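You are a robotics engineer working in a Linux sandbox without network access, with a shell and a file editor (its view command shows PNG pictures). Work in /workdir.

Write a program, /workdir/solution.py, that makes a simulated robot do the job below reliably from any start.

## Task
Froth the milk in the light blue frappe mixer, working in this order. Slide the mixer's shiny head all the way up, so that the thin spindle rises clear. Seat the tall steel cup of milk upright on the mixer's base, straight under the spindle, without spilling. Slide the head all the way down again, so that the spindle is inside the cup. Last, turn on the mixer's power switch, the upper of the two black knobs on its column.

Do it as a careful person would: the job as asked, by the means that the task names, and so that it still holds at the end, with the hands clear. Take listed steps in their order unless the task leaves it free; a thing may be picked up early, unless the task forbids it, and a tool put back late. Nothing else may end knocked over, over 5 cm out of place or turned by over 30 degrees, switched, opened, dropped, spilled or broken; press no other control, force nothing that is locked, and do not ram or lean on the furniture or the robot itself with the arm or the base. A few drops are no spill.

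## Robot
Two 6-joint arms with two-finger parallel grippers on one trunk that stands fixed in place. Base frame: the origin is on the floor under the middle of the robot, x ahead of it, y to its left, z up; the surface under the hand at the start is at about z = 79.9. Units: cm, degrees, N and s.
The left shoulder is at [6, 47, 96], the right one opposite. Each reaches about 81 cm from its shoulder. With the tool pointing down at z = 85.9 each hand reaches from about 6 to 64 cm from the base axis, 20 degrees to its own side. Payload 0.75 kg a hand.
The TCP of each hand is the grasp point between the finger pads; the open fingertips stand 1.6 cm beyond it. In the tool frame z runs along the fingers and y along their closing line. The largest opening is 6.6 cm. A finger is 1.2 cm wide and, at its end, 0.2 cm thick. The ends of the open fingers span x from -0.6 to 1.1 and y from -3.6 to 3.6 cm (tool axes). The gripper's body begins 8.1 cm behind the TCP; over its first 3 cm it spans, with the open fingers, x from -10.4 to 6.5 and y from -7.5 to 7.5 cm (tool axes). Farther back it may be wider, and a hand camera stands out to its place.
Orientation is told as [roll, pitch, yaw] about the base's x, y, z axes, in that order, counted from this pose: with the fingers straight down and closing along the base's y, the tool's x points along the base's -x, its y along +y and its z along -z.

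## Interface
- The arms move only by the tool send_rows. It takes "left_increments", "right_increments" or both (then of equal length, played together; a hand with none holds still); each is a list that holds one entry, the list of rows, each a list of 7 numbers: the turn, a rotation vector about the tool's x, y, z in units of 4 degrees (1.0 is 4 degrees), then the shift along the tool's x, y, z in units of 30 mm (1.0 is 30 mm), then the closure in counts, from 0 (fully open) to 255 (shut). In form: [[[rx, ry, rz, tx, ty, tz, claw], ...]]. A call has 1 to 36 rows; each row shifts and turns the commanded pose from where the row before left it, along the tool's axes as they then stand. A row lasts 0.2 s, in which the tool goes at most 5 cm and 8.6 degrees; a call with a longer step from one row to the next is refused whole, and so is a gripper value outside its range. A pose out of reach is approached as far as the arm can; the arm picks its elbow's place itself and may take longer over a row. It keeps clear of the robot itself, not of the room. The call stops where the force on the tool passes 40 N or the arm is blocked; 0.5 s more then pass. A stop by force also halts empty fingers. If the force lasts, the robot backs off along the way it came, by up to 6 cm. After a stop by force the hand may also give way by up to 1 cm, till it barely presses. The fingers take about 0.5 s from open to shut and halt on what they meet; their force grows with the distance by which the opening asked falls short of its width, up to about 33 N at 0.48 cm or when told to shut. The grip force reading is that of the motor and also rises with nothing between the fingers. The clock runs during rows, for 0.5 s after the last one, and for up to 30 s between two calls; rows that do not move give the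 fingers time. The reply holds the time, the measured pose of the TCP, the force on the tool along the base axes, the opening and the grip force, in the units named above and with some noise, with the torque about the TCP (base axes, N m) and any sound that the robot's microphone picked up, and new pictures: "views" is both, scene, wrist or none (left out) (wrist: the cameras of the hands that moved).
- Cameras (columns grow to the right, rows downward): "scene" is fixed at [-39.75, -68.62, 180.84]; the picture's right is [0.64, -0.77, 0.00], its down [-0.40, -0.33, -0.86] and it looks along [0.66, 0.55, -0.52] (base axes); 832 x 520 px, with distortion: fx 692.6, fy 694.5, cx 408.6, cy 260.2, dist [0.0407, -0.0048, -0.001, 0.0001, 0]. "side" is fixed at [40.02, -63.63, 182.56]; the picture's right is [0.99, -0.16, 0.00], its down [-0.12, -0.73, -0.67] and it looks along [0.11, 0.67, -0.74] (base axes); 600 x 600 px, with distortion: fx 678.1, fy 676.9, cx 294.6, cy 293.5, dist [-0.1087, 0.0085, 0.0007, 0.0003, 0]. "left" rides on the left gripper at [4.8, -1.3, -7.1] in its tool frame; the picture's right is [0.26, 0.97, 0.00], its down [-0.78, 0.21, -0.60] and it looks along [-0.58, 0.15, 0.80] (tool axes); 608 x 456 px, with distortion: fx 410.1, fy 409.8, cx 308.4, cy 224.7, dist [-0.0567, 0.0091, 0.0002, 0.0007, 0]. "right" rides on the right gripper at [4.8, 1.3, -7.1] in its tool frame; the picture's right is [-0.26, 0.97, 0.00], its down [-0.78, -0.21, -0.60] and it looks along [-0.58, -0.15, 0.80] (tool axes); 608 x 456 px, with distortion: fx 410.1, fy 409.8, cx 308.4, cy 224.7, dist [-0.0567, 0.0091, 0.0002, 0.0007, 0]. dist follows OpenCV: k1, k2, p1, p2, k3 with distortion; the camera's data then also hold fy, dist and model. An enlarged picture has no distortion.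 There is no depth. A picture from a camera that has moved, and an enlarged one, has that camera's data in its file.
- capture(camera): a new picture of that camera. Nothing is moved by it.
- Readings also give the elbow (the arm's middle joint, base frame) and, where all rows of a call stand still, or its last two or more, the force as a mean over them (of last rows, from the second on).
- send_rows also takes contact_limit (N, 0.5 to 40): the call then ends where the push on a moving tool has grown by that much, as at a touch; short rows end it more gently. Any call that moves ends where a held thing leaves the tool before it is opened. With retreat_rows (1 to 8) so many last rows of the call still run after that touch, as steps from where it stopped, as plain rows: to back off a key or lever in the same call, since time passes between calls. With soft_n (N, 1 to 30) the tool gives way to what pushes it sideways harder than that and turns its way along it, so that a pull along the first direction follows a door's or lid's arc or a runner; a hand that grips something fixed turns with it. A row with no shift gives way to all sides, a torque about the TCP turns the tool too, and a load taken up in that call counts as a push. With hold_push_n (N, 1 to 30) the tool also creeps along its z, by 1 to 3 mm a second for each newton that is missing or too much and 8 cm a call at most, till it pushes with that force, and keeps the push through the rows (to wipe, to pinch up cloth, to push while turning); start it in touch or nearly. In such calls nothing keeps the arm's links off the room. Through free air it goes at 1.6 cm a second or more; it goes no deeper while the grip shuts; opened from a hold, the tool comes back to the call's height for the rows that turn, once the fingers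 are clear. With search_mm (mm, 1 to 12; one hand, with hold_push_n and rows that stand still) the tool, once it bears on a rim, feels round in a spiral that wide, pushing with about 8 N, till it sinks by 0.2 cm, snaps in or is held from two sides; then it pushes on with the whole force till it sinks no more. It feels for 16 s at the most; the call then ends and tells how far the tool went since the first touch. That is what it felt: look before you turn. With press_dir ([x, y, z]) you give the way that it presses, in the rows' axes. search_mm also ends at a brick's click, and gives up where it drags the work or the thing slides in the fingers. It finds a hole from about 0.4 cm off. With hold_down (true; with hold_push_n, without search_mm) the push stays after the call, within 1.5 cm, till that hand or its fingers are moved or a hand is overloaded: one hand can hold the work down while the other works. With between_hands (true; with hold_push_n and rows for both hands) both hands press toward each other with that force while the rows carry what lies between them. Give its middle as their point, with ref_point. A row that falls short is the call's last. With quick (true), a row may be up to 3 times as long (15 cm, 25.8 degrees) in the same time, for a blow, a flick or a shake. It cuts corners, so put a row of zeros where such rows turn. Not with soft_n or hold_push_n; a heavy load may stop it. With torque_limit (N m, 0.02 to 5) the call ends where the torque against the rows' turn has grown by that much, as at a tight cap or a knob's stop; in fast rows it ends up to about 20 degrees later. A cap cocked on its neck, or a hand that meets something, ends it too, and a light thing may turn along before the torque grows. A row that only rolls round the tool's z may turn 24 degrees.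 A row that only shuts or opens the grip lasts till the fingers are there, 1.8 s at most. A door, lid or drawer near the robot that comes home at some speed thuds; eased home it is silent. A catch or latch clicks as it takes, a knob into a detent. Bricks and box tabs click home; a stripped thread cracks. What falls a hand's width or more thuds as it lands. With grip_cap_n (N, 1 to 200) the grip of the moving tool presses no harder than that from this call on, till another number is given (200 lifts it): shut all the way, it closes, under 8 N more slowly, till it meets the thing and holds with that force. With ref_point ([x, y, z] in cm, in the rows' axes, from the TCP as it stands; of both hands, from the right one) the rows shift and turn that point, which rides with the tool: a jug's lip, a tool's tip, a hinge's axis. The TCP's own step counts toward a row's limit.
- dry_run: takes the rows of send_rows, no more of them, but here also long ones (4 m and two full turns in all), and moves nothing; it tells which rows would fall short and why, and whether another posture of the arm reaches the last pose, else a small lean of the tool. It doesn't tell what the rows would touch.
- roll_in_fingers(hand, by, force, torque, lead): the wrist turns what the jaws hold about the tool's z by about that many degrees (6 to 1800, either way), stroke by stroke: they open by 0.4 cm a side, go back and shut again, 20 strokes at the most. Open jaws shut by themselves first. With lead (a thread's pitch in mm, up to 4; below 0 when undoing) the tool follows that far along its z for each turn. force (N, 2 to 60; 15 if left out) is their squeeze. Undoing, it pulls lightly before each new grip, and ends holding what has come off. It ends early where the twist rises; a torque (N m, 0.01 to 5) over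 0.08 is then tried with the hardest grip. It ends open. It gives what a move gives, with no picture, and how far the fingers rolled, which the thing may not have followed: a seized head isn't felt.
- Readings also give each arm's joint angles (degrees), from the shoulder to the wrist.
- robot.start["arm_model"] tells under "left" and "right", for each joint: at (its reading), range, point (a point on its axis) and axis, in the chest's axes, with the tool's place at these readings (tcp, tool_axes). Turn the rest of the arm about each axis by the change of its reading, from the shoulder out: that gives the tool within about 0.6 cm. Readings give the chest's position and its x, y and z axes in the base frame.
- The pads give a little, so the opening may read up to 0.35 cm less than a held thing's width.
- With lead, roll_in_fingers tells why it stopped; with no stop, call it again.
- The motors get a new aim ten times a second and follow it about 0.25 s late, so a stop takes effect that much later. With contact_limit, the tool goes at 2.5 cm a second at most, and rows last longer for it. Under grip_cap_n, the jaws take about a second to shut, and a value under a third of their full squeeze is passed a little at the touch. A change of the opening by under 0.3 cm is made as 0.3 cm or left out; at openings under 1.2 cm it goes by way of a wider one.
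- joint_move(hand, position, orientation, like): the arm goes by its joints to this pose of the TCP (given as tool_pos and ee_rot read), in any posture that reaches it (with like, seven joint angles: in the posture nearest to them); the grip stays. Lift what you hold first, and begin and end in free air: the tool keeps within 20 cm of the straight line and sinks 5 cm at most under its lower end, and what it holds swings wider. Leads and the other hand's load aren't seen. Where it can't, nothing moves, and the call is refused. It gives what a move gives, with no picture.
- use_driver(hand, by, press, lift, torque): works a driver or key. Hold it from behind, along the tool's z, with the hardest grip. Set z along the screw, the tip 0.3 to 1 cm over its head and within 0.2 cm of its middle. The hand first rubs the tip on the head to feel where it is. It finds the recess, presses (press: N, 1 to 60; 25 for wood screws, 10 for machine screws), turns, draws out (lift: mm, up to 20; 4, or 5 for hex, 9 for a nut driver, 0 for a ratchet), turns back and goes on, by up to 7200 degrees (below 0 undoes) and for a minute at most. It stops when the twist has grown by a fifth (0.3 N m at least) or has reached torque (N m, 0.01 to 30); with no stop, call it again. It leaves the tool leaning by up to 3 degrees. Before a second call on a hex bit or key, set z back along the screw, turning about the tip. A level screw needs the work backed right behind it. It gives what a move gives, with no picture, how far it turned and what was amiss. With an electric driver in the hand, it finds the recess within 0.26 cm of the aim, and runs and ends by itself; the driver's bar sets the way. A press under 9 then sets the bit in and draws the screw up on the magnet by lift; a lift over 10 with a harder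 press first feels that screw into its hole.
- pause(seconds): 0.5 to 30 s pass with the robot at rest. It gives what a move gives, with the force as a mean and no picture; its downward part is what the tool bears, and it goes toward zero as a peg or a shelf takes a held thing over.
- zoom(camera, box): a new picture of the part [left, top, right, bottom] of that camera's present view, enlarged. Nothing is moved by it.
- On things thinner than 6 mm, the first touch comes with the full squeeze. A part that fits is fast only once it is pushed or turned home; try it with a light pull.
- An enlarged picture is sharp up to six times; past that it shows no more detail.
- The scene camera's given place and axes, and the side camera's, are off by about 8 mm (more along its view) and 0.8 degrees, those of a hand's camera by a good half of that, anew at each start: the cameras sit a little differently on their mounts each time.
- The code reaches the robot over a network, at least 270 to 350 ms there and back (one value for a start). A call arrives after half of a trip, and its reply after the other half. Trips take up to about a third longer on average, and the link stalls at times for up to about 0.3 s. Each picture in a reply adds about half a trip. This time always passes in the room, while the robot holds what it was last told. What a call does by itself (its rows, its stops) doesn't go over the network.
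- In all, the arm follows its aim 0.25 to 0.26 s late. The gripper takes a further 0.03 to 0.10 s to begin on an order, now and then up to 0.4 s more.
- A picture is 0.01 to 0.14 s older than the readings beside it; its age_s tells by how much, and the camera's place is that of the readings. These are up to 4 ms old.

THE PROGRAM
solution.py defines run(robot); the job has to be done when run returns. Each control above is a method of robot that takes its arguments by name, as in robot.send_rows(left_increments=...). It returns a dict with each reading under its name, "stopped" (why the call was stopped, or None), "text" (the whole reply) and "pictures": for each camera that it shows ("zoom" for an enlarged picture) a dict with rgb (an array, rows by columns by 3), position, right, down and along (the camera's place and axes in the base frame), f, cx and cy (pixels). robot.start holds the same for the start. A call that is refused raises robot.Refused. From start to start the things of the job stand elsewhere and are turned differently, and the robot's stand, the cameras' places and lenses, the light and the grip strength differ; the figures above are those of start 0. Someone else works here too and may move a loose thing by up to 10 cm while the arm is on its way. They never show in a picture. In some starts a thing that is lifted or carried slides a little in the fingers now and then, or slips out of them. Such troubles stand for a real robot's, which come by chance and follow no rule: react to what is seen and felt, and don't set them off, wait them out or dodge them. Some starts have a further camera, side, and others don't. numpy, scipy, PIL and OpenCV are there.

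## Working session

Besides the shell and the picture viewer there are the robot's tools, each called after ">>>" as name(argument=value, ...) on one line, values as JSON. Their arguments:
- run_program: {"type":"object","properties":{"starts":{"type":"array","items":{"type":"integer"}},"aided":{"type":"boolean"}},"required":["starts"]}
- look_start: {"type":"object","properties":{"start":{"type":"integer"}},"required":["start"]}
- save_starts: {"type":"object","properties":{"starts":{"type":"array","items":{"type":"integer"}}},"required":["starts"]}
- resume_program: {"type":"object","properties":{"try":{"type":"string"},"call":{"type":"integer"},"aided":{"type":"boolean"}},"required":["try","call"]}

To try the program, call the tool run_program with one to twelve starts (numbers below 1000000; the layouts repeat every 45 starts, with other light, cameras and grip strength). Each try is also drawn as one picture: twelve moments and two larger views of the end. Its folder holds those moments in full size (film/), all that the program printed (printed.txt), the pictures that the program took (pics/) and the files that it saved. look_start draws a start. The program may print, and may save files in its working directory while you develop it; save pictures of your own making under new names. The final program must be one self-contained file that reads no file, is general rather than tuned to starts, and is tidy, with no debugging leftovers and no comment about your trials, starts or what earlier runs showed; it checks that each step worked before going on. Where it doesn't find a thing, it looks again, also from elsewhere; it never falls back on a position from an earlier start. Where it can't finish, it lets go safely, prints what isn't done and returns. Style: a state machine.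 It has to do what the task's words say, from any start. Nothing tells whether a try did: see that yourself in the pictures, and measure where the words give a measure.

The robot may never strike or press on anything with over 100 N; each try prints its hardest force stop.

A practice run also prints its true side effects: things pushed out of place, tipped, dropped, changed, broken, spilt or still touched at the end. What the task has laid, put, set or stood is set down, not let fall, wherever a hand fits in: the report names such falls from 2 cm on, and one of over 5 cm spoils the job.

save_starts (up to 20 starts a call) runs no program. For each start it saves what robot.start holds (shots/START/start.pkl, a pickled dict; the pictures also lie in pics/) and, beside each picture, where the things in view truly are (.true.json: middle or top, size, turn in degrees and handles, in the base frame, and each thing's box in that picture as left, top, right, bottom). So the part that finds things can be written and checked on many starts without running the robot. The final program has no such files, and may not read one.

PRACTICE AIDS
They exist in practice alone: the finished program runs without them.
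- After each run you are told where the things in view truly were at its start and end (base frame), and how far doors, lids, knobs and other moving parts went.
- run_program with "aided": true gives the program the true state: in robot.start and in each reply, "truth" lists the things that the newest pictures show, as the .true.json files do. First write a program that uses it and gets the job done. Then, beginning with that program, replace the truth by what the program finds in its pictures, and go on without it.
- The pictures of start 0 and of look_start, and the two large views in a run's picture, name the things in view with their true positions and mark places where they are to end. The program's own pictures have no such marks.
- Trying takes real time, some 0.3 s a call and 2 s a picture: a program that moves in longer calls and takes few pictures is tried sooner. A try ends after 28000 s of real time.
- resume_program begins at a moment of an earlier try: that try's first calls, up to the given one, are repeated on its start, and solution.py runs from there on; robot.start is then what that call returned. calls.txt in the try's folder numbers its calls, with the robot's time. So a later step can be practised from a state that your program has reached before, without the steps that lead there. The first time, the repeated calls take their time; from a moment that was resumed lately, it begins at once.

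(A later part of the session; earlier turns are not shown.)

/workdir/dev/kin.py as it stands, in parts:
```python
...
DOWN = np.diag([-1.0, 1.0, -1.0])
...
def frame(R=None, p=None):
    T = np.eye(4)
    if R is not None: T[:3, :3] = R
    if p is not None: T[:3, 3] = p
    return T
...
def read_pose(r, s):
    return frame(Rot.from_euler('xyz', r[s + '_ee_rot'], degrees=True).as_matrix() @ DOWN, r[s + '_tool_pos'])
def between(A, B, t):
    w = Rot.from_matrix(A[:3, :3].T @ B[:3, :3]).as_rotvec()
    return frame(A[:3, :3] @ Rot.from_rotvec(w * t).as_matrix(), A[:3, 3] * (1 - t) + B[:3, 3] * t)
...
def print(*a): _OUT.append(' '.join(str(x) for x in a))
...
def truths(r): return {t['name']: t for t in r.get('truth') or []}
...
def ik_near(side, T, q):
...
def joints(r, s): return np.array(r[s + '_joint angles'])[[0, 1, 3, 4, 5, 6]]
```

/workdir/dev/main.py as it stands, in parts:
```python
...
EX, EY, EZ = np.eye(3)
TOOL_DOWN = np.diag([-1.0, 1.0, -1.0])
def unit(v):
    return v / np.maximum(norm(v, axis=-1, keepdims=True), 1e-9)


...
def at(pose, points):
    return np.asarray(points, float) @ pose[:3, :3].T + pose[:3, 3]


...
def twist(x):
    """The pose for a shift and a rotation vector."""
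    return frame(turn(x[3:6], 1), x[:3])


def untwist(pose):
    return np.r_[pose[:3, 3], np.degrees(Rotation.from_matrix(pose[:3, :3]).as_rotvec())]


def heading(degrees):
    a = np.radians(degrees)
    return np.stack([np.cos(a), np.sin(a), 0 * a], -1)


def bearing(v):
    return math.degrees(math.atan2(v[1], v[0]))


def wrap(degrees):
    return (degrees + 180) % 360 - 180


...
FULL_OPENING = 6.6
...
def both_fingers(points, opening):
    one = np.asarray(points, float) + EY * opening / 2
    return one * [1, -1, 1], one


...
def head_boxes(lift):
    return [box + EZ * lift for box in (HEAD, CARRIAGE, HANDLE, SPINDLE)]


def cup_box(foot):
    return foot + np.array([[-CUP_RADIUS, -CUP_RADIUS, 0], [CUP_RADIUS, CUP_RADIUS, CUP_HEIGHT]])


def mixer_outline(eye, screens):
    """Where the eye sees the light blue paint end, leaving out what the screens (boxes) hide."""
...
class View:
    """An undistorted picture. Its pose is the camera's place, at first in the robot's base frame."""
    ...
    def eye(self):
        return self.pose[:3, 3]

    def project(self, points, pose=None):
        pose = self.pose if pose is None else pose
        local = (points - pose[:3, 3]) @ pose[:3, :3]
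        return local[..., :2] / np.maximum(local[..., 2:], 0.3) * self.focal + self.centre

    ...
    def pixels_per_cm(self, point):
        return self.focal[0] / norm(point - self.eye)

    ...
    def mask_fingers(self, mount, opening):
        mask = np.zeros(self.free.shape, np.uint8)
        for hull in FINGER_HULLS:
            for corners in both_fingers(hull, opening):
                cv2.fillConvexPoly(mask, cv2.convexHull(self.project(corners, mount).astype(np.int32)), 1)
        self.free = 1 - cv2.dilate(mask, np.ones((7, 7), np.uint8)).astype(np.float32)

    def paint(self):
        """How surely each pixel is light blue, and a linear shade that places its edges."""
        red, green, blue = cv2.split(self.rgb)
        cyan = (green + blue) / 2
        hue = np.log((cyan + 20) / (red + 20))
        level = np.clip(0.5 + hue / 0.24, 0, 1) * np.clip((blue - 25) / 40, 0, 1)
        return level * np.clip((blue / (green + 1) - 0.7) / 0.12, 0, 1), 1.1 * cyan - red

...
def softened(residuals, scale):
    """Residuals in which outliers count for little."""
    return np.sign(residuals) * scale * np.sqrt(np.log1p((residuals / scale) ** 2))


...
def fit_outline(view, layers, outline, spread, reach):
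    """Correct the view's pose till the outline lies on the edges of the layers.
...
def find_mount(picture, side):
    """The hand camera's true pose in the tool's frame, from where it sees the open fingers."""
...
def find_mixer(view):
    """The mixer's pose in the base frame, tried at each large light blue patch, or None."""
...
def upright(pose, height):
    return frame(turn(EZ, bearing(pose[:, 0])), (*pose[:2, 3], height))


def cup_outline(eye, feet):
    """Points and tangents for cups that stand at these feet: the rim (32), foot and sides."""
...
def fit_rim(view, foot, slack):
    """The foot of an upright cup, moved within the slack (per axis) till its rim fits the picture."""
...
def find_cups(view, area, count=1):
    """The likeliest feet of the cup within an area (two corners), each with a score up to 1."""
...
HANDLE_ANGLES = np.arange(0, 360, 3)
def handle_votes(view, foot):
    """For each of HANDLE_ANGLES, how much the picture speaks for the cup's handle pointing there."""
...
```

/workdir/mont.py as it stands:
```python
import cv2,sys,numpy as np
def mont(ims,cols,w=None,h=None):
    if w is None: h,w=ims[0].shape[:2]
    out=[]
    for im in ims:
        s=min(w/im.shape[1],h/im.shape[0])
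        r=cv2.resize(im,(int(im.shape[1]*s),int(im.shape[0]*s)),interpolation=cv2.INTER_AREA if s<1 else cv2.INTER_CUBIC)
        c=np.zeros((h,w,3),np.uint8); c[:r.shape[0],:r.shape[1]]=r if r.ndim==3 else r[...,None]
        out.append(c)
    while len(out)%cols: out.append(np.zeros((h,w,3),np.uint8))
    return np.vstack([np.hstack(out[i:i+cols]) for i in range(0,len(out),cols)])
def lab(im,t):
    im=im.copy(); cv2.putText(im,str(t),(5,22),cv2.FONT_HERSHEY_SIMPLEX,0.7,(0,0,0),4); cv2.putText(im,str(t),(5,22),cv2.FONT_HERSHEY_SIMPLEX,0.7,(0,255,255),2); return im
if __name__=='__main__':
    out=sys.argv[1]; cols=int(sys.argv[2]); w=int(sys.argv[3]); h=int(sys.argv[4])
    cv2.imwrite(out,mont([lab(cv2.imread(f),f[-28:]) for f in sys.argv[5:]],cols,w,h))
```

```bash
cd /workdir; cat dev/e7.py; cut -c1-190 runs/011_start33/out.txt | sed 's/ C \[.*H/ H/' | head -20; python3 - <<'E'
import sys,pickle; sys.path.insert(0,'dev')
from kin import *
from builtins import print
np.set_printoptions(suppress=True,linewidth=200,precision=2)
for s in (6,17,29,39):
    L=[e for e in pickle.load(open(f'runs/012_start{s}/log.pkl','rb')) if 'cmd' in e]
    for side in ('right','left'):
        Q=[];E=[]
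        for e in L:
            if e['side']!=side: continue
            q=ik_near(side,read_pose(e['r'],side),joints(e['r'],side)); Q.append(q); E.append(ik_near(side,e['cmd'],q)-q)
        Q=np.array(Q);E=np.array(E)[1:];d=np.diff(Q,axis=0)
        print(s,side[0],' | '.join('%5.2f±%.2f %5.2f±%.2f'%(E[d[:,j]<-2,j].mean(),E[d[:,j]<-2,j].std(),E[d[:,j]>2,j].mean(),E[d[:,j]>2,j].std()) for j in range(6)))
E
```

```text
def run(robot):
    np.set_printoptions(suppress=True, linewidth=200)
    T = truths(robot.start); M = mixer_frame(T); yaw = rv(M[:3, :3])[2]
    LOG.append(dict(tag='start', r=robot.start, M=M))
    h = at(M, [-9.0, 0, 24])
    a = Arm(robot, 'right' if h[1] < 8 else 'left'); az = a.az(h); rad = aim(az, 0)[:, 2]
    sg = 1 if a.side == 'right' else -1
    try:
        R = aim(az, 45, 0); a.go(frame(R, h - 25 * aim(az, 0)[:, 2]), views='wrist', tag='look0')
        def P(beta, dz): return frame(rot(M[:3, 1], beta) @ aim(az - sg * 22, 0, -90 * sg), h + [0, 0, dz])
        R = P(15, 0)[:3, :3]
        a.go(frame(R, h - 10 * R[:, 2]), tag='pre', views='wrist')
        a.go(frame(R, h), cm=2, tag='at')
        a.go([], claw=255, still=3, tag='shut', views='wrist')
        for dz in (2, 4, 6, 9, 12, 14, 16, 17):
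            a.go(P(15 - 3.0 * dz, dz), cm=0.5, still=2, tag='up%d' % dz, views='wrist')
            if a.r['stopped']: break
        a.go(frame(a.pose[:3, :3], a.pose[:3, 3]), tag='relax')
        a.go([], claw=90, still=3, tag='open')
        a.go(frame(a.cmd[:3, :3], a.cmd[:3, 3] - 10 * rad), tag='back', views='wrist')
        R = aim(az, 45, 0); a.go(frame(R, h - 25 * aim(az, 0)[:, 2]), views='wrist', tag='look0')
        c = T['tall mixer cup']; hd = -rot(EZ, c['yaw'])[:, 0]; c = np.array(c['centre']) - 1.65 * hd; c[2] = M[2, 3] + 8.5
        az = a.az(c); fw = aim(az, 0)[:, 2]; lf = aim(az, 0)[:, 1]
        sd = -1 if hd @ lf > 0 else 1
        a.go(frame(aim(az, 80), c - 14 * fw + [0, 0, 12]), views='wrist', tag='lookcup')
        R = aim(az, 42); g = c + sd * 3.3 * lf + 0.6 * fw - [0, 0, 0.9]
        a.go(frame(R, g + [0, 0, 7]), claw=140, views='both', tag='over')
        a.go(frame(R, g), cm=1, views='both', tag='in')
        a.go([], claw=255, still=3, tag='shut', views='both')
        a.go(frame(R, g + [0, 0, 7]), cm=1, views='both', tag='lift')
        from_scene(robot, c)
        a.go([], still=25, views='both', tag='wait')
        a.go(frame(R, g + [0, 0, 7] - 10 * lf), cm=1.5, views='both', tag='carry')
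        a.go(frame(R, g - [0, 0, 0.5] - 10 * lf), cm=0.7, views='both', tag='down')
        a.go([], claw=150, still=3, tag='open', views='both')
        a.go(frame(R, g + [0, 0, 9] - 10 * lf), cm=1.5, views='both', tag='out')
    finally:
        save()
def from_scene(robot, X, r=11):
    for cam in ('scene', 'side'):
        p = robot.start['pictures'][cam]; d = X - p['position']; z = d @ p['along']
        u, v, k = p['cx'] + p['f'] * (d @ p['right']) / z, p['cy'] + p['f'] * (d @ p['down']) / z, r * p['f'] / z
        H, W = p['rgb'].shape[:2]
        robot.zoom(camera=cam, box=[max(0, int(u - k)), max(0, int(v - k)), min(W, int(u + k)), min(H, int(v + k))])
look0 l t 2.0 pos [ 32.71  40.54 107.45] err [ 0.06 -0.01 -0.15] [0.3 0.5 0.3] F [9.9, 0.5, 6.0] w 6.6 0.1 q [ 14 -44 134  -1  46   1] H 12.0 
pre l t 5.2 pos [ 47.04  33.32 109.97] err [-0.35  0.08 -0.22] [-0.   0.1 -0.1] F [-10.6, 6.3, -2.7] w 6.6 0.1 q [ 37 -12 124 -91  43  16] H 12.0 
at l t 7.4 pos [ 56.66  34.62 107.42] err [-0.29 -0.04 -0.18] [ 0.4  0.2 -0.2] F [-12.7, 3.8, -0.1] w 6.6 0.0 q [  26    4  112 -102   34   23] H 12.0 
shut l t 9.3 pos [ 56.77  34.6  107.4 ] err [-0.18 -0.06 -0.2 ] [ 0.6  0.3 -0.4] F [-11.0, 4.9, 0.4] w 1.12 32.8 q [  26    4  111 -101   33   22] H 12.0 
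up2 l t 11.5 pos [ 56.82  34.61 107.35] err [-0.13 -0.05 -2.25] [0.4 3.3 0.1] F [-15.9, 3.0, -4.8] w 1.12 32.6 q [  26    5  113 -108   36   29] H 12.0 
up4 l t 13.7 pos [ 56.87  34.66 108.52] err [-0.08 -0.   -3.08] [0.5 4.4 0.4] F [-16.9, 5.5, -10.9] w 1.09 33.2 q [  26    5  114 -116   39   36] H 10.78 
up6 l t 15.9 pos [ 57.02  34.67 110.63] err [ 0.07  0.01 -2.97] [0.6 4.4 0.6] F [-18.3, 3.7, -10.8] w 1.09 33.1 q [  26    5  114 -123   43   41] H 8.63 
up9 l t 18.4 pos [ 57.13  34.76 113.31] err [ 0.18  0.1  -3.29] [0.9 4.7 0.4] F [-27.0, 9.6, -15.7] w 1.05 33.3 q [  26    6  114 -132   49   48] H 5.95 
up12 l t 21.1 pos [ 57.3   34.82 116.49] err [ 0.35  0.16 -3.11] [1.3 4.5 0.7] F [-28.2, 10.8, -16.9] w 1.05 32.7 q [  25    7  112 -140   56   53] H 2.81 
up14 l t 23.3 pos [ 57.4   34.84 118.6 ] err [ 0.45  0.18 -3.  ] [1.4 4.7 1.1] F [-28.2, 11.0, -17.1] w 1.05 32.6 q [  24    8  110 -144   60   55] H 0.76 
up16 l t 25.0 pos [ 57.61  34.88 119.44] err [0. 0. 0.] [0. 0. 0.] F [5.7, -2.1, -0.8] w 1.02 32.5 q [  24    8  109 -146   62   56] H 0.0 stopped in row 4 (l
relax l t 26.2 pos [ 57.61  34.88 119.44] err [0. 0. 0.] [0. 0. 0.] F [5.7, -2.8, -1.1] w 0.99 33.0 q [  24    8  109 -146   62   56] H 0.01 
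open l t 28.2 pos [ 57.62  34.87 119.41] err [ 0.01 -0.01 -0.03] [0.1 0.1 0. ] F [1.3, -0.7, -1.2] w 4.28 0.1 q [  24    8  109 -146   62   56] H 0.01 
back l t 29.7 pos [ 48.24  37.12 119.06] err [ 0.35 -0.11 -0.38] [0.  0.6 0. ] F [11.9, -4.4, -1.5] w 4.28 0.2 q [  28   -8  129 -144   66   55] H 0.01 
look0 l t 33.5 pos [ 32.58  40.52 107.81] err [-0.07 -0.03  0.21] [ 0.1 -0.4 -0.3] F [9.2, -3.4, 4.8] w 4.28 0.1 q [ 14 -45 134   0  45   0] H 0.01 
lookcup l t 35.7 pos [ 43.17  51.88 104.27] err [-0.42 -0.3   0.17] [-0.7 -0.4 -0.4] F [-12.2, -2.6, -6.7] w 4.28 0.0 q [-8 -4 98  1 75 -1] H 0.01 
over l t 37.7 pos [57.42 57.16 98.74] err [-0.18 -0.28  0.54] [-0.7 -0.1 -0.8] F [1.8, 0.6, 5.0] w 2.99 0.0 q [-13   9 106  16  18 -19] H 0.01 
in l t 40.3 pos [57.65 57.26 91.84] err [ 0.05 -0.18  0.64] [-0.7 -0.5 -0.2] F [0.2, 3.0, 3.6] w 2.99 0.1 q [-13  16 111  45   6 -48] H 0.01 
shut l t 42.2 pos [57.66 57.28 91.8 ] err [ 0.06 -0.16  0.6 ] [-0.4 -0.8 -0.5] F [0.9, 3.3, 4.9] w 0.92 32.9 q [-13  16 112  48   6 -51] H 0.01 
lift l t 44.8 pos [57.14 57.18 95.8 ] err [-0.46 -0.26 -2.4 ] [-1.4  2.6 -0.3] F [1.4, 0.3, -12.7] w 0.71 33.3 q [-13  11 107  16  17 -18] H 0.01 
6 r -0.15±0.58 -0.10±0.05 | -0.77±0.79  0.26±0.16 | -0.46±0.59 -0.28±1.55 |  0.39±0.29  0.72±0.52 | -0.30±0.25 -0.40±0.72 | -0.22±0.54 -0.39±0.42
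6 l -0.27±0.15 -0.25±0.13 | -0.61±0.77  0.14±0.09 | -0.67±0.13  0.50±0.18 |  0.25±0.23  0.63±0.18 | -0.52±0.36  0.22±0.20 | -0.13±0.17  0.03±0.26
17 r -0.44±0.19 -0.11±0.19 | -0.71±0.72  0.06±0.15 | -0.40±0.20  0.07±0.43 |  0.29±0.28  0.90±0.20 | -0.40±0.18  0.03±0.16 | -0.64±0.21 -0.07±0.34
17 l -0.52±0.20 -0.01±0.12 | -0.98±0.85  0.21±0.16 | -0.81±0.29  0.05±0.44 |  0.69±0.28  0.91±0.15 | -0.42±0.13  0.21±0.25 | -0.60±0.20 -0.34±0.54
29 r -0.45±0.23  0.04±0.05 | -0.82±0.99  0.09±0.13 | -0.67±0.27 -0.01±0.29 |  0.40±0.25  0.79±0.32 | -0.05±0.35  0.13±0.19 | -0.54±0.45 -0.11±0.30
29 l -0.45±0.27 -0.08±0.35 | -1.01±0.82 -0.05±0.29 | -0.47±0.62  0.33±0.14 |  0.38±0.18  0.89±0.48 | -0.25±0.20  0.22±0.43 | -0.64±0.33  0.03±0.21
39 r -0.47±0.21 -0.10±0.10 | -1.12±0.35  0.03±0.17 | -0.36±0.41  0.31±0.40 |  0.18±0.14  0.88±0.18 | -0.39±0.37  0.16±0.34 | -0.53±0.33 -0.04±0.22
39 l -0.43±0.23 -0.18±0.13 | -0.98±0.95  0.09±0.21 | -0.61±0.35  0.21±0.61 |  0.61±0.30  0.84±0.07 | -0.53±0.20  0.09±0.42 | -0.47±0.22 -0.25±0.11
```

```bash
cd /workdir; python3 - <<'E'
import sys,pickle; sys.path.insert(0,'dev')
from kin import *
from builtins import print
import cv2
np.set_printoptions(suppress=True,linewidth=200,precision=2)
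rows=[]
for s in (6,17,29,39):
    L0=pickle.load(open(f'runs/012_start{s}/log.pkl','rb'))
    L=[e for e in L0 if 'cmd' in e]
    for side in ('right','left'):
        S=read_pose(L0[0]['r'],side); A=frame(DOWN,[30,47 if side=='left' else -47,116])@np.linalg.inv(S)
        prev=S
        for e in L:
            if e['side']!=side: continue
            q=ik_near(side,read_pose(e['r'],side),joints(e['r'],side)); c=ik_near(side,A@e['cmd'],q); d=c-ik_near(side,A@between(prev,e['cmd'],.85),q); prev=e['cmd']
            rows.append(np.r_[s,q,c-q,d])
        print(s,side,S[:3,3],L[-1]['r'][side+'_tool_pos'],L[-1]['r'][side+'_ee_rot'])
R=np.array(rows); q=R[:,1:7];E=R[:,7:13];d=R[:,13:]
up=np.sin(np.radians(q[:,1]+11.25)); fo=np.sin(np.radians(q[:,1]+q[:,2]))
for j in range(6):
    for sg in (-1,1):
        k=sg*d[:,j]>1; X=np.c_[np.ones(k.sum()),up[k]]; c=np.linalg.lstsq(X,E[k,j],rcond=None)[0]
        print(j,sg,k.sum(),'mean %.2f sd %.2f'%(E[k,j].mean(),E[k,j].std()),c,'res %.2f'%(E[k,j]-X@c).std())
k=d[:,1]<-1; o=np.argsort(up[k]); print(np.c_[R[k,0],up[k],d[k,1],E[k,1]][o][::2].T)
E
```

```text
6 right [ 30.   -46.95 115.78] [29.49, -47.74, 116.51] [-0.4, 0.3, -0.4]
6 left [ 30.02  47.06 115.72] [29.87, 47.02, 115.55] [-0.2, 0.6, 0.1]
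17 right [ 30.07 -47.   115.77] [29.87, -46.81, 115.81] [-0.1, 0.4, -0.1]
17 left [ 30.    46.99 115.73] [29.72, 46.91, 115.58] [0.1, 0.5, 0.2]
29 right [ 30.   -47.   115.84] [29.9, -46.85, 115.83] [0.2, 0.0, -0.4]
29 left [ 30.03  47.04 115.74] [29.89, 47.15, 115.65] [-0.2, 0.5, 0.1]
39 right [ 30.02 -47.04 115.75] [30.17, -46.93, 115.57] [-0.1, 0.6, -0.1]
39 left [ 30.    46.95 115.72] [29.73, 46.91, 115.73] [-0.2, 0.2, -0.2]
0 -1 38 mean -0.30 sd 0.33 [-0.3  -0.03] res 0.33
0 1 42 mean 0.06 sd 0.15 [0.05 0.06] res 0.15
1 -1 28 mean -1.48 sd 0.36 [-1.58 -1.47] res 0.31
1 1 65 mean 0.05 sd 0.25 [ 0.18 -0.59] res 0.20
2 -1 59 mean -0.87 sd 0.40 [-1.    0.52] res 0.38
2 1 27 mean -0.04 sd 0.83 [-0.01 -2.86] res 0.52
3 -1 45 mean -0.06 sd 0.31 [-0.07  0.13] res 0.30
3 1 38 mean 0.47 sd 0.33 [0.45 0.21] res 0.32
4 -1 41 mean -0.36 sd 0.21 [-0.36 -0.02] res 0.21
4 1 60 mean 0.18 sd 0.43 [ 0.24 -0.44] res 0.41
5 -1 59 mean -0.31 sd 0.43 [-0.31 -0.13] res 0.43
5 1 32 mean -0.06 sd 0.43 [-0.07  0.03] res 0.43
[[29.   17.   29.    6.   29.   39.   39.   17.   39.   39.    6.    6.   29.   17.  ]
 [-0.28 -0.21 -0.18 -0.15 -0.12 -0.11 -0.1  -0.09 -0.09 -0.08 -0.06  0.04  0.13  0.21]
 [-6.33 -2.64 -2.87 -1.02 -3.49 -2.21 -2.54 -1.38 -4.14 -4.01 -3.94 -1.99 -2.06 -2.14]
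 [-1.37 -1.14 -1.4  -1.54 -1.62 -1.25 -1.81 -1.26 -1.39 -1.53 -1.87 -1.58 -1.85 -2.04]]
```

```bash
cd /workdir; cat > src/d_arm.py <<'E'
# ---------------------------------------------------------------------------- the arm

SHOULDERS = {"left": np.array([6.0, 47.0, 96.0]), "right": np.array([6.0, -47.0, 96.0])}
UPPER_ARM, FOREARM, HAND, ELBOW_BEND = 30.59, 30.0, 20.0, 11.25
JOINT_LOW = np.array([-110, -90, 26, -168, 10, -168])
JOINT_HIGH = np.array([110, 69, 160, 168, 122, 168])
JOINT_ERRORS = np.array([1.0, 0.3, 0.4, 2.6, 1.8, 2.8])
MIXER_ERRORS = np.array([3.0, 3.0, 2.0, 0.35, 0.3, 1.5])
MOUNT_ERRORS = np.array([0.06, 0.06, 0.12, 0.25, 0.25, 0.25])
FINGER_BALLS = np.array([[0.4, 0.1, 1.1, 0.5], [0.3, 0.6, -0.8, 1.1], [0, 1.5, -3.5, 2.0], [0, 2.0, -6.5, 2.4]])
BODY_BALLS = np.array([[0, -5.2, -9.8, 2.4], [0, 5.2, -9.8, 2.4], [0, 0, -12, 4], [0, 0, -16, 4],
                       [4.6, 0, -8, 2.3], [-7.4, 0, -10.5, 3.3], [-4.5, 0, -13, 3]])


class GiveUp(Exception):
    """The job cannot go on."""


def links(shoulder, q):
    """The elbow, the wrist and the tool's pose in the base frame."""
    outward = heading(q[0])
    upper, fore = math.radians(q[1] + ELBOW_BEND), math.radians(q[1] + q[2])
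    elbow = shoulder + UPPER_ARM * (math.sin(upper) * outward + math.cos(upper) * EZ)
    wrist = elbow + FOREARM * (math.sin(fore) * outward + math.cos(fore) * EZ)
    arm, hand = Rotation.from_euler("ZYZ", [[q[0], q[1] + q[2], 0], q[3:]], degrees=True).as_matrix()
    return elbow, wrist, frame(arm @ hand, wrist + HAND * arm @ hand[:, 2])


def solve_joints(shoulder, pose):
    """The joints for a tool pose in the base frame; the elbow is straight if it is out of reach."""
    reach = pose[:3, 3] - HAND * pose[:3, 2] - shoulder
    length = norm(reach)
    slope = math.degrees(math.acos(reach[2] / length))
    upper, fore = (math.degrees(math.acos(min(1, (a * a + length * length - b * b) / (2 * a * length))))
                   for a, b in ((UPPER_ARM, FOREARM), (FOREARM, UPPER_ARM)))
    hand = Rotation.from_euler("ZY", [bearing(reach), slope + fore], degrees=True).as_matrix().T @ pose[:3, :3]
    return np.array([bearing(reach), slope - upper - ELBOW_BEND, upper + fore + ELBOW_BEND, bearing(hand[:, 2]),
                     bearing([hand[2, 2], norm(hand[:2, 2])]), bearing([-hand[2, 0], hand[2, 1]])])


def straight(*poses):
    """Closely spaced poses along straight lines through the given ones."""
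    path = [poses[0]]
    for a, b in zip(poses, poses[1:]):
        step = untwist(inv(a) @ b)
        count = math.ceil(max(norm(step[:3]) / 1.5, norm(step[3:]) / 5, 1))
        path += [a @ twist(step * k / count) for k in range(1, count + 1)]
    return path


def spread_about(point, shift, swing):
    """Twists for errors of a pose: shifts, and turns about a point."""
    spread = np.diag([shift] * 3 + [swing] * 3)
    spread[:3, 3:] = np.cross(point, np.eye(3)).T * math.radians(swing)
    return spread


def solid(low, high, radius=0.0):
    """An obstacle: a box, widened sideways by a radius."""
    return np.r_[low, high, radius]


class Arm:
    """One arm, which learns from its camera where it truly is against the mixer."""

    def __init__(self, robot, side):
        self.robot, self.side, self.shoulder = robot, side, SHOULDERS[side]
        self.reply = robot.start
        self.command = self.read_pose()
        self.home = self.goal = self.measured
        self.claw = 0
        self.sense = np.zeros(6)
        self.learnt_leads = np.zeros((2, 6))
        self.mount = self.finger_mount = self.mixer = self.first_mixer = None
        self.errors = np.zeros(18)
        self.sightings = []

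    # What the arm knows

    def read(self, name):
        return np.array(self.reply[f"{self.side}_{name}"], float)

    def read_pose(self):
        axes = Rotation.from_euler("xyz", self.read("ee_rot"), degrees=True).as_matrix() @ TOOL_DOWN
        return frame(axes, self.read("tool_pos"))

    @property
    def measured(self):
        return solve_joints(self.shoulder, self.read_pose())

    @property
    def pose(self):
        return self.pose_at(self.measured)

    @property
    def opening(self):
        return float(self.read("grip_width"))

    @property
    def root(self):
        return at(inv(self.mixer), self.shoulder)

    def pose_at(self, q):
        return inv(self.mixer) @ links(self.shoulder, q + self.errors[:6])[2]

    def joints_for(self, pose):
        return solve_joints(self.shoulder, self.mixer @ pose) - self.errors[:6]

    def facing(self, point):
        return bearing(point - self.root)

    def expect_mixer(self, mixer):
        self.first_mixer, self.sightings = mixer, []
        self.set_errors(np.zeros(18))

    def set_errors(self, errors):
        self.errors = errors
        self.mixer = self.first_mixer @ twist(errors[6:12])
        self.mount = twist(errors[12:]) @ self.finger_mount

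    def picture(self):
        self.reply = {**self.reply, **self.robot.capture(camera=self.side)}
        return self.reply["pictures"][self.side]

    def look(self, screens):
        """A view placed in the mixer's frame. What it shows of the mixer refines the arm's errors."""
        view = View(self.picture())
        view.mask_fingers(self.finger_mount, self.opening)
        view.pose = self.pose @ self.mount
        shift, swing, reach = ((3.0, 4.0, 100), (1.0, 2.0, 40), (0.6, 1.0, 20), (0.3, 0.6, 0))[
            min(len(self.sightings), 3)]
        count, share, weights = fit_outline(view, view.paint(), lambda eye: mixer_outline(eye, screens),
                                            spread_about(view.eye, shift, swing), reach)
        if count >= (50 if reach else 20) and share > 0.55:
            play = spread_about(view.eye, 0.06, 0.18)
            values, axes = np.linalg.eigh(weights @ inv(np.eye(6) + play @ play.T @ weights))
            self.sightings.append((self.measured, inv(view.pose), (axes * np.sqrt(abs(values))).T))
            self.calibrate()
        else:
            view.pose = self.pose @ self.mount
        return view

    def calibrate(self):
        likely = np.r_[JOINT_ERRORS, MIXER_ERRORS, MOUNT_ERRORS]

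        def misfit(errors):
            self.set_errors(errors)
            return np.concatenate([errors / likely] + [
                softened(weight @ untwist(self.pose_at(q) @ self.mount @ seen), 2.5)
                for q, seen, weight in self.sightings])

        self.set_errors(least_squares(misfit, self.errors).x)

    # Planning

    def clearance(self, q, obstacles, opening, fingertips=True):
        elbow, wrist, pose = links(self.shoulder, q + self.errors[:6])
        finger = FINGER_BALLS[0 if fingertips else 2:]
        hand = np.vstack([*both_fingers(finger[:, :3], opening), BODY_BALLS[:, :3]])
        centres = at(inv(self.mixer), np.vstack([at(pose, hand), np.linspace(wrist, elbow, 7)]))[:, None]
        radii = np.r_[finger[:, 3], finger[:, 3], BODY_BALLS[:, 3], [4.2] * 7]
        gaps = np.maximum(np.maximum(obstacles[:, :3] - centres, centres - obstacles[:, 3:6]), 0)
        sideways = np.maximum(norm(gaps[..., :2], axis=-1) - obstacles[:, 6], 0)
        return (np.hypot(sideways, gaps[..., 2]).min(1) - radii).min()

    def strain(self, path, obstacles, opening, room, fingertips=True):
        """A cost for joint values that come near their limits or within room of an obstacle."""
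        path = np.array(path)
        spare = np.minimum(path - JOINT_LOW, JOINT_HIGH - path).min(0)
        if spare.min() < 0 or abs(np.diff(path, axis=0)).max(initial=0) > 100:
            return np.inf
        gap = min(self.clearance(q, obstacles, opening, fingertips) for q in path)
        if gap < 0:
            return np.inf
        return (np.maximum(1 - spare / 16, 0) ** 2).sum() * 3 + max(1 - gap / room, 0) ** 2 * 8

    def choose(self, options, obstacles, opening, room, fingertips=True):
        """Of (cost, poses) options, the poses that cost least with their strain, or None."""
        best, least = None, np.inf
        for cost, poses in sorted(options, key=lambda option: option[0]):
            if cost >= least:
                break
            cost += self.strain([self.joints_for(pose) for pose in poses], obstacles, opening, room, fingertips)
            if cost < least:
                best, least = poses, cost
        return best

    # Moving

    def leads(self, q):
        """How far each joint's command must run ahead of it, against friction, in either sense."""
        lean = math.sin(math.radians(q[1] + ELBOW_BEND))
        return self.learnt_leads + [[-0.2, -1.5 - 1.2 * lean, -0.85, -0.2, -0.35, -0.2],
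                                    [0.2, 0.2 - 0.4 * lean, 0.1, 0.2, 0.2, 0.2]]

    def send(self, commands, **options):
        """Play the commanded poses, one row each; False if the robot stopped on the way."""
        rows = []
        for command in commands:
            step = untwist(inv(self.command) @ command)
            count = math.ceil(max(norm(step[:3]) / 4.7, norm(step[3:]) / 8.2, 1))
            for k in range(count):
                row = untwist(inv(twist(step * k / count)) @ twist(step * (k + 1) / count))
                rows.append([*(row[3:] / 4).tolist(), *(row[:3] / 3).tolist(), self.claw])
            self.command = command
        for k in range(0, len(rows), 36):
            self.reply = self.robot.send_rows(**{f"{self.side}_increments": [rows[k:k + 36]]}, **options)
            if self.reply["stopped"]:
                self.command, self.goal, self.sense = self.read_pose(), self.measured, np.zeros(6)
                return False
        return True

    def follow(self, path, speed, **options):
        """Ease through joint values at about this speed (cm a row)."""
        path = np.array([self.goal, *path])
        poses = [links(self.shoulder, q)[2] for q in path]
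        steps = np.array([untwist(inv(a) @ b) for a, b in zip(poses, poses[1:])])
        lengths = np.max([norm(steps[:, :3], axis=1), norm(steps[:, 3:], axis=1) / 2,
                          abs(np.diff(path, axis=0)).max(1) / 3], axis=0)
        marks = np.r_[0, np.cumsum(lengths + 1e-6)]
        count = math.ceil(marks[-1] / speed) + 3
        pace = np.minimum(np.minimum(np.arange(count), np.arange(count)[::-1]) + 0.5, 3)
        commands = []
        for mark in np.cumsum(pace) / pace.sum() * marks[-1]:
            q = np.array([np.interp(mark, marks, joint) for joint in path.T])
            self.sense = np.clip(self.sense + (q - self.goal) / 0.08, -1, 1)
            self.goal = q
            back, forth = self.leads(q)
            commands.append(links(self.shoulder, q + back + (forth - back) * (1 + self.sense) / 2)[2])
        return self.send(commands, **options)

    def line(self, *poses, speed=1.5, **options):
        path = straight(self.pose_at(self.goal), *poses)[1:]
        return self.follow([self.joints_for(pose) for pose in path], speed, **options)

    def settle(self, tolerance=0.25):
        """In free air, work off what friction has left between the tool and its goal."""
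        goal = self.goal
        for _ in range(4):
            lag = np.clip(goal - self.measured, -1.2, 1.2)
            self.learnt_leads += 0.9 * lag * [self.sense < -0.9, self.sense > 0.9]
            self.learnt_leads = np.clip(self.learnt_leads, -1.5, 1.5)
            self.goal = self.measured
            if norm((self.pose_at(goal) - self.pose)[:3, 3]) < tolerance:
                return True
            self.follow([goal], 1.5)
        return False

    def travel(self, goal, obstacles):
        """Go to joint values through free air, by way of a folded posture if need be."""
        start = self.goal

        def folded(q):
            return np.r_[q[0], -35, 110, q[3:]]

        def raised(q):
            return q - [0, 15, 0, 0, 0, 0]

        def drawn_in(q):
            return np.clip(q + [0, -22, 24, 0, 0, 0], JOINT_LOW, JOINT_HIGH)

        ends = [self.clearance(q, obstacles, self.opening) for q in (start, goal)]
        best, most = None, -np.inf
        ways = (np.array, drawn_in, raised, folded)
        for i, j in sorted(itertools.product(range(len(ways)), repeat=2), key=sum):
            corners = [start, ways[i](start), ways[j](goal), goal]
            path = np.vstack([np.linspace(a, b, 2 + int(abs((b - a) / [2, 2, 3, 6, 6, 8]).max()))
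                              for a, b in zip(corners, corners[1:])])
            growth = 0.25 * np.arange(-1, len(path) - 1)
            wanted = np.minimum(np.minimum(ends[0] + growth, ends[1] + growth[::-1]), 4)
            spare = min(self.clearance(q, obstacles, self.opening) - gap for q, gap in zip(path, wanted))
            if spare > most:
                best, most = path, spare
            if most > -0.3:
                break
        if most < -2.5:
            raise GiveUp(f"the {self.side} arm has no free way")
        return self.follow(best, 3.5)

    def grip(self, opening, **options):
        """Set the fingers' opening; gives the opening that they reach."""
        self.claw = round(255 * (1 - opening / FULL_OPENING))
        self.send([self.command] * 3, **options)
        return self.opening

    def relax(self):
        """Stop pressing on whatever the tool touches."""
        self.goal, self.sense = self.measured, np.zeros(6)
        self.follow([self.goal], 1)


E
cat src/[a-y]_*.py > dev/main.py
cat > t2.py <<'E'
import sys,pickle,time,os; sys.path.insert(0,'dev')
from main import *
from kin import truths
from mont import *
np.set_printoptions(suppress=True,linewidth=200,precision=2,floatmode='fixed',sign=' ')
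class Fake:
    def capture(self,camera): return self.r
views=[]
for s in (6,17,29,39):
    L=pickle.load(open(f'runs/012_start{s}/log.pkl','rb')); M=L[0]['M']; R=Fake(); R.start=L[0]['r']
    c=truths(R.start)['tall mixer cup']; cup=at(inv(M),np.array(c['centre'])+1.65*heading(c['yaw'])); cup[2]=-3; ha=c['yaw']+180-bearing(M[:,0])
    m=find_mixer(View(R.start['pictures']['scene']))
    v=View(L[3]['r']['pictures']['zoom']); v.pose=inv(m)@v.pose; cs=find_cups(v,cup[:2]+np.array([[-12],[12]]),2)
    print(s,'zoom',['%.2f'%a for a,b in cs],cs[0][1]-cup,'h%d'%wrap(HANDLE_ANGLES[handle_votes(v,cs[0][1]).argmax()]-ha))
    for side in ('right','left'):
        a=Arm(R,side); a.finger_mount,_=find_mount(R.start['pictures'][side],side); a.expect_mixer(upright(m,m[2,3])); out=[]
        for e in L:
            if e.get('side')!=side or e['tag'] not in 'mc': continue
            R.r=a.reply=e['r']; before=a.pose; n=len(a.sightings); v=a.look(head_boxes(0)+[cup_box(cup)]); views.append((s,e['tag'],v,cup,ha))
            if e['tag']=='m': out.append('%.2f%s'%(norm((v.pose@inv(a.mount)-before)[:3,3]),'' if len(a.sightings)>n else '!'))
            else:
                cs=find_cups(v,cup[:2]+np.array([[-12],[12]]),2); hv=handle_votes(v,cs[0][1]); print('   ',len(a.sightings)>n,['%.2f'%a for a,b in cs],cs[0][1]-cup,'h%d %.1f'%(wrap(HANDLE_ANGLES[hv.argmax()]-ha),hv.max()))
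        print(s,side[0],' '.join(out),'\n   dq',a.errors[:6],'M',untwist(inv(M)@a.mixer))
pickle.dump(views,open('/tmp/views.pkl','wb'))
E
python3 t2.py
```

```text
6 zoom ['0.85', '0.38'] [-0.01  0.19 -0.24] h-1
    True ['0.73', '0.23'] [ 0.13  0.43 -0.19] h-1 0.2
    False ['0.56', '0.32'] [-1.06 -0.87 -0.74] h-64 0.0
    False ['0.74', '0.33'] [ 0.35  0.55  0.21] h46 3.1
6 r 0.41 0.27 0.66 0.19 0.21 0.24 0.09 0.04 0.14 0.25 0.13 0.20 0.11 
   dq [ 0.07  0.13 -0.31 -0.99 -2.45 -1.04] M [ 1.39 -0.28 -0.01  0.13 -0.19 -0.32]
    True ['0.82', '0.26'] [-0.51 -0.08 -0.21] h1 7.9
    True ['0.86', '0.29'] [-0.34 -0.25 -0.49] h-1 9.1
    True ['0.79', '0.28'] [-0.15 -0.32 -0.56] h-1 9.6
6 l 1.02 2.04 0.60 0.24 0.51 0.68 0.51 
   dq [ 0.42 -0.41 -0.30 -0.35  0.86 -1.99] M [ 0.02  0.26  0.80  0.49  0.14 -1.34]
17 zoom ['0.87', '0.38'] [-0.11  0.12 -0.14] h-5
    True ['0.75', '0.23'] [-0.05  0.24 -0.28] h88 1.0
    False ['0.78', '0.21'] [ 0.11  0.37 -0.35] h58 1.7
    True ['0.80', '0.36'] [ 0.10  0.42 -0.34] h-53 0.0
17 r 0.73 0.90 0.51 0.14 0.15 0.09 0.04 0.08 0.15 0.04 0.14 0.26 0.26 
   dq [ 0.06 -0.09  0.02  0.35  1.45 -0.10] M [-0.38  0.23  0.16 -0.07 -0.23  0.09]
    True ['0.77', '0.30'] [ 0.03  0.09 -0.29] h-5 8.5
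    True ['0.82', '0.31'] [ 0.21 -0.08 -0.43] h-5 9.7
    True ['0.82', '0.28'] [ 0.22 -0.13 -0.36] h-2 9.5
17 l 1.83 1.13 0.78 0.62 0.37 0.17 0.22 
   dq [-0.28 -0.12 -0.29  1.54 -1.33 -6.08] M [ 0.87  0.20  0.57  0.12 -0.16  0.41]
29 zoom ['0.84', '0.39'] [-0.09  0.15 -0.17] h-2
    True ['0.77', '0.30'] [ 0.10  0.29 -0.29] h-53 0.0
    True ['0.78', '0.34'] [ 0.11  0.36 -0.27] h36 1.9
    False ['0.82', '0.37'] [ 0.15  0.32 -0.18] h33 0.0
29 r 0.98 0.82 0.42 0.33 0.19 0.31 0.06 0.14 0.10 0.08 0.23 0.07 0.11 
   dq [ 0.68  0.08  0.15 -4.72  0.44 -1.46] M [ 0.51 -0.96 -0.07  0.23  0.03 -0.84]
    True ['0.76', '0.33'] [ 0.23  0.08 -0.16] h0 7.5
    True ['0.78', '0.34'] [ 0.41 -0.09 -0.30] h0 9.0
    True ['0.75', '0.37'] [ 0.32 -0.10 -0.19] h0 7.8
29 l 1.45 1.54 0.77 0.25 0.24 0.00! 0.14 
   dq [ 0.30 -0.05 -0.12 -3.13 -0.24 -0.51] M [-0.45 -1.08 -0.04 -0.04  0.04 -0.51]
39 zoom ['0.84', '0.24'] [-0.20  0.13 -0.07] h0
    True ['0.72', '0.25'] [ 0.09  0.13 -0.23] h6 0.0
    False ['0.78', '0.37'] [ 0.24  0.20 -0.38] h-137 0.2
    True ['0.83', '0.26'] [ 0.11  0.21 -0.23] h-5 0.0
39 r 1.20 0.18 0.39 0.19 0.16 0.09 0.28 0.17 0.12 0.22 0.15 0.12 0.12 
   dq [-0.04  0.01  0.10  1.13 -1.12  0.35] M [ 0.18  0.59 -0.10  0.06 -0.10  0.26]
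    True ['0.74', '0.31'] [ 0.38 -0.07 -0.22] h0 4.8
    True ['0.79', '0.25'] [ 0.33 -0.05 -0.21] h-2 5.5
    True ['0.82', '0.20'] [ 0.36 -0.08 -0.14] h-2 4.6
39 l 1.76 0.45 0.88 0.06 0.23 0.09 0.27 
   dq [-0.25  0.22  0.45  2.55  2.74  2.18] M [-0.78  0.32 -0.19 -0.32  0.00  0.52]
```

```bash
cd /workdir; cat > t3.py <<'E'
import sys,pickle,time,os; sys.path.insert(0,'dev')
import main
from main import *
from mont import *
np.set_printoptions(suppress=True,linewidth=200,precision=2,floatmode='fixed',sign=' ')
views=pickle.load(open('/tmp/views.pkl','rb'))
cv=[x for x in views if x[1]=='c']
for r in (3.3,3.35,3.4):
    main.RIM_RADIUS=r; E=[]
    for s,t,v,cup,ha in cv:
        sc,f=find_cups(v,cup[:2]+np.array([[-4],[4]]))[0]; f=fit_rim(v,f,np.array([2,2,2])); d=unit((cup-v.eye)*[1,1,0]); E.append([(f-cup)@d,f[2]+3,sc])
    print(r,np.median(E,0),np.std(E,0))
main.RIM_RADIUS=3.35
def show(v,P,c,r):
    k=3; im=cv2.resize(np.clip(v.rgb[...,::-1]*1.2,0,255).astype(np.uint8),None,fx=k,fy=k,interpolation=cv2.INTER_CUBIC)
    for u in v.project(P): cv2.circle(im,tuple(int(x) for x in (u+.5)*k),2,(0,0,255),-1)
    u=v.project(c)*k; w=int(r*v.pixels_per_cm(c)*k)*2
    return cv2.getRectSubPix(im,(w,w),tuple(map(float,u)))[::-1,::-1]
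ims=[]
for i in (4,10,21):
    s,t,v,cup,ha=cv[i]; f=find_cups(v,cup[:2]+np.array([[-4],[4]]))[0][1]
    radius = np.r_[np.linspace(4.2, 6.2, 8), [6.85] * 8]; height = np.r_[[9.8] * 8, np.linspace(3.2, 8.8, 8)]
    ims.append(show(v,np.vstack([cup_outline(v.eye,f[None])[0][0],f+radius[:,None]*heading(ha)+height[:,None]*EZ]),f+6*EZ,9))
mv=[x[2] for x in views if x[1]=='m']
a=np.arange(0,360,15)
for v in (mv[0],mv[12],mv[65]):
    P=[r*heading(a)+z*EZ for r,z in ((4,19),(4.8,21),(4.8,25),(3,29.6))]+[np.array([[-8.7,y,24] for y in np.arange(-3.5,3.6,.5)]),np.array([[x,y,24] for y in (-3.5,3.5) for x in np.arange(-8.7,-3,.5)])]
    ims.append(show(v,np.vstack(P),np.array([-2,0,24.]),9))
cv2.imwrite('v/a.jpg',mont(ims,3,560,560))
E
python3 t3.py
```

```text
3.3 [-0.11 -0.07  0.80] [ 0.20  0.32  0.03]
3.35 [ 0.16 -0.28  0.80] [ 0.23  0.33  0.04]
3.4 [ 0.42 -0.48  0.78] [ 0.26  0.36  0.06]
```

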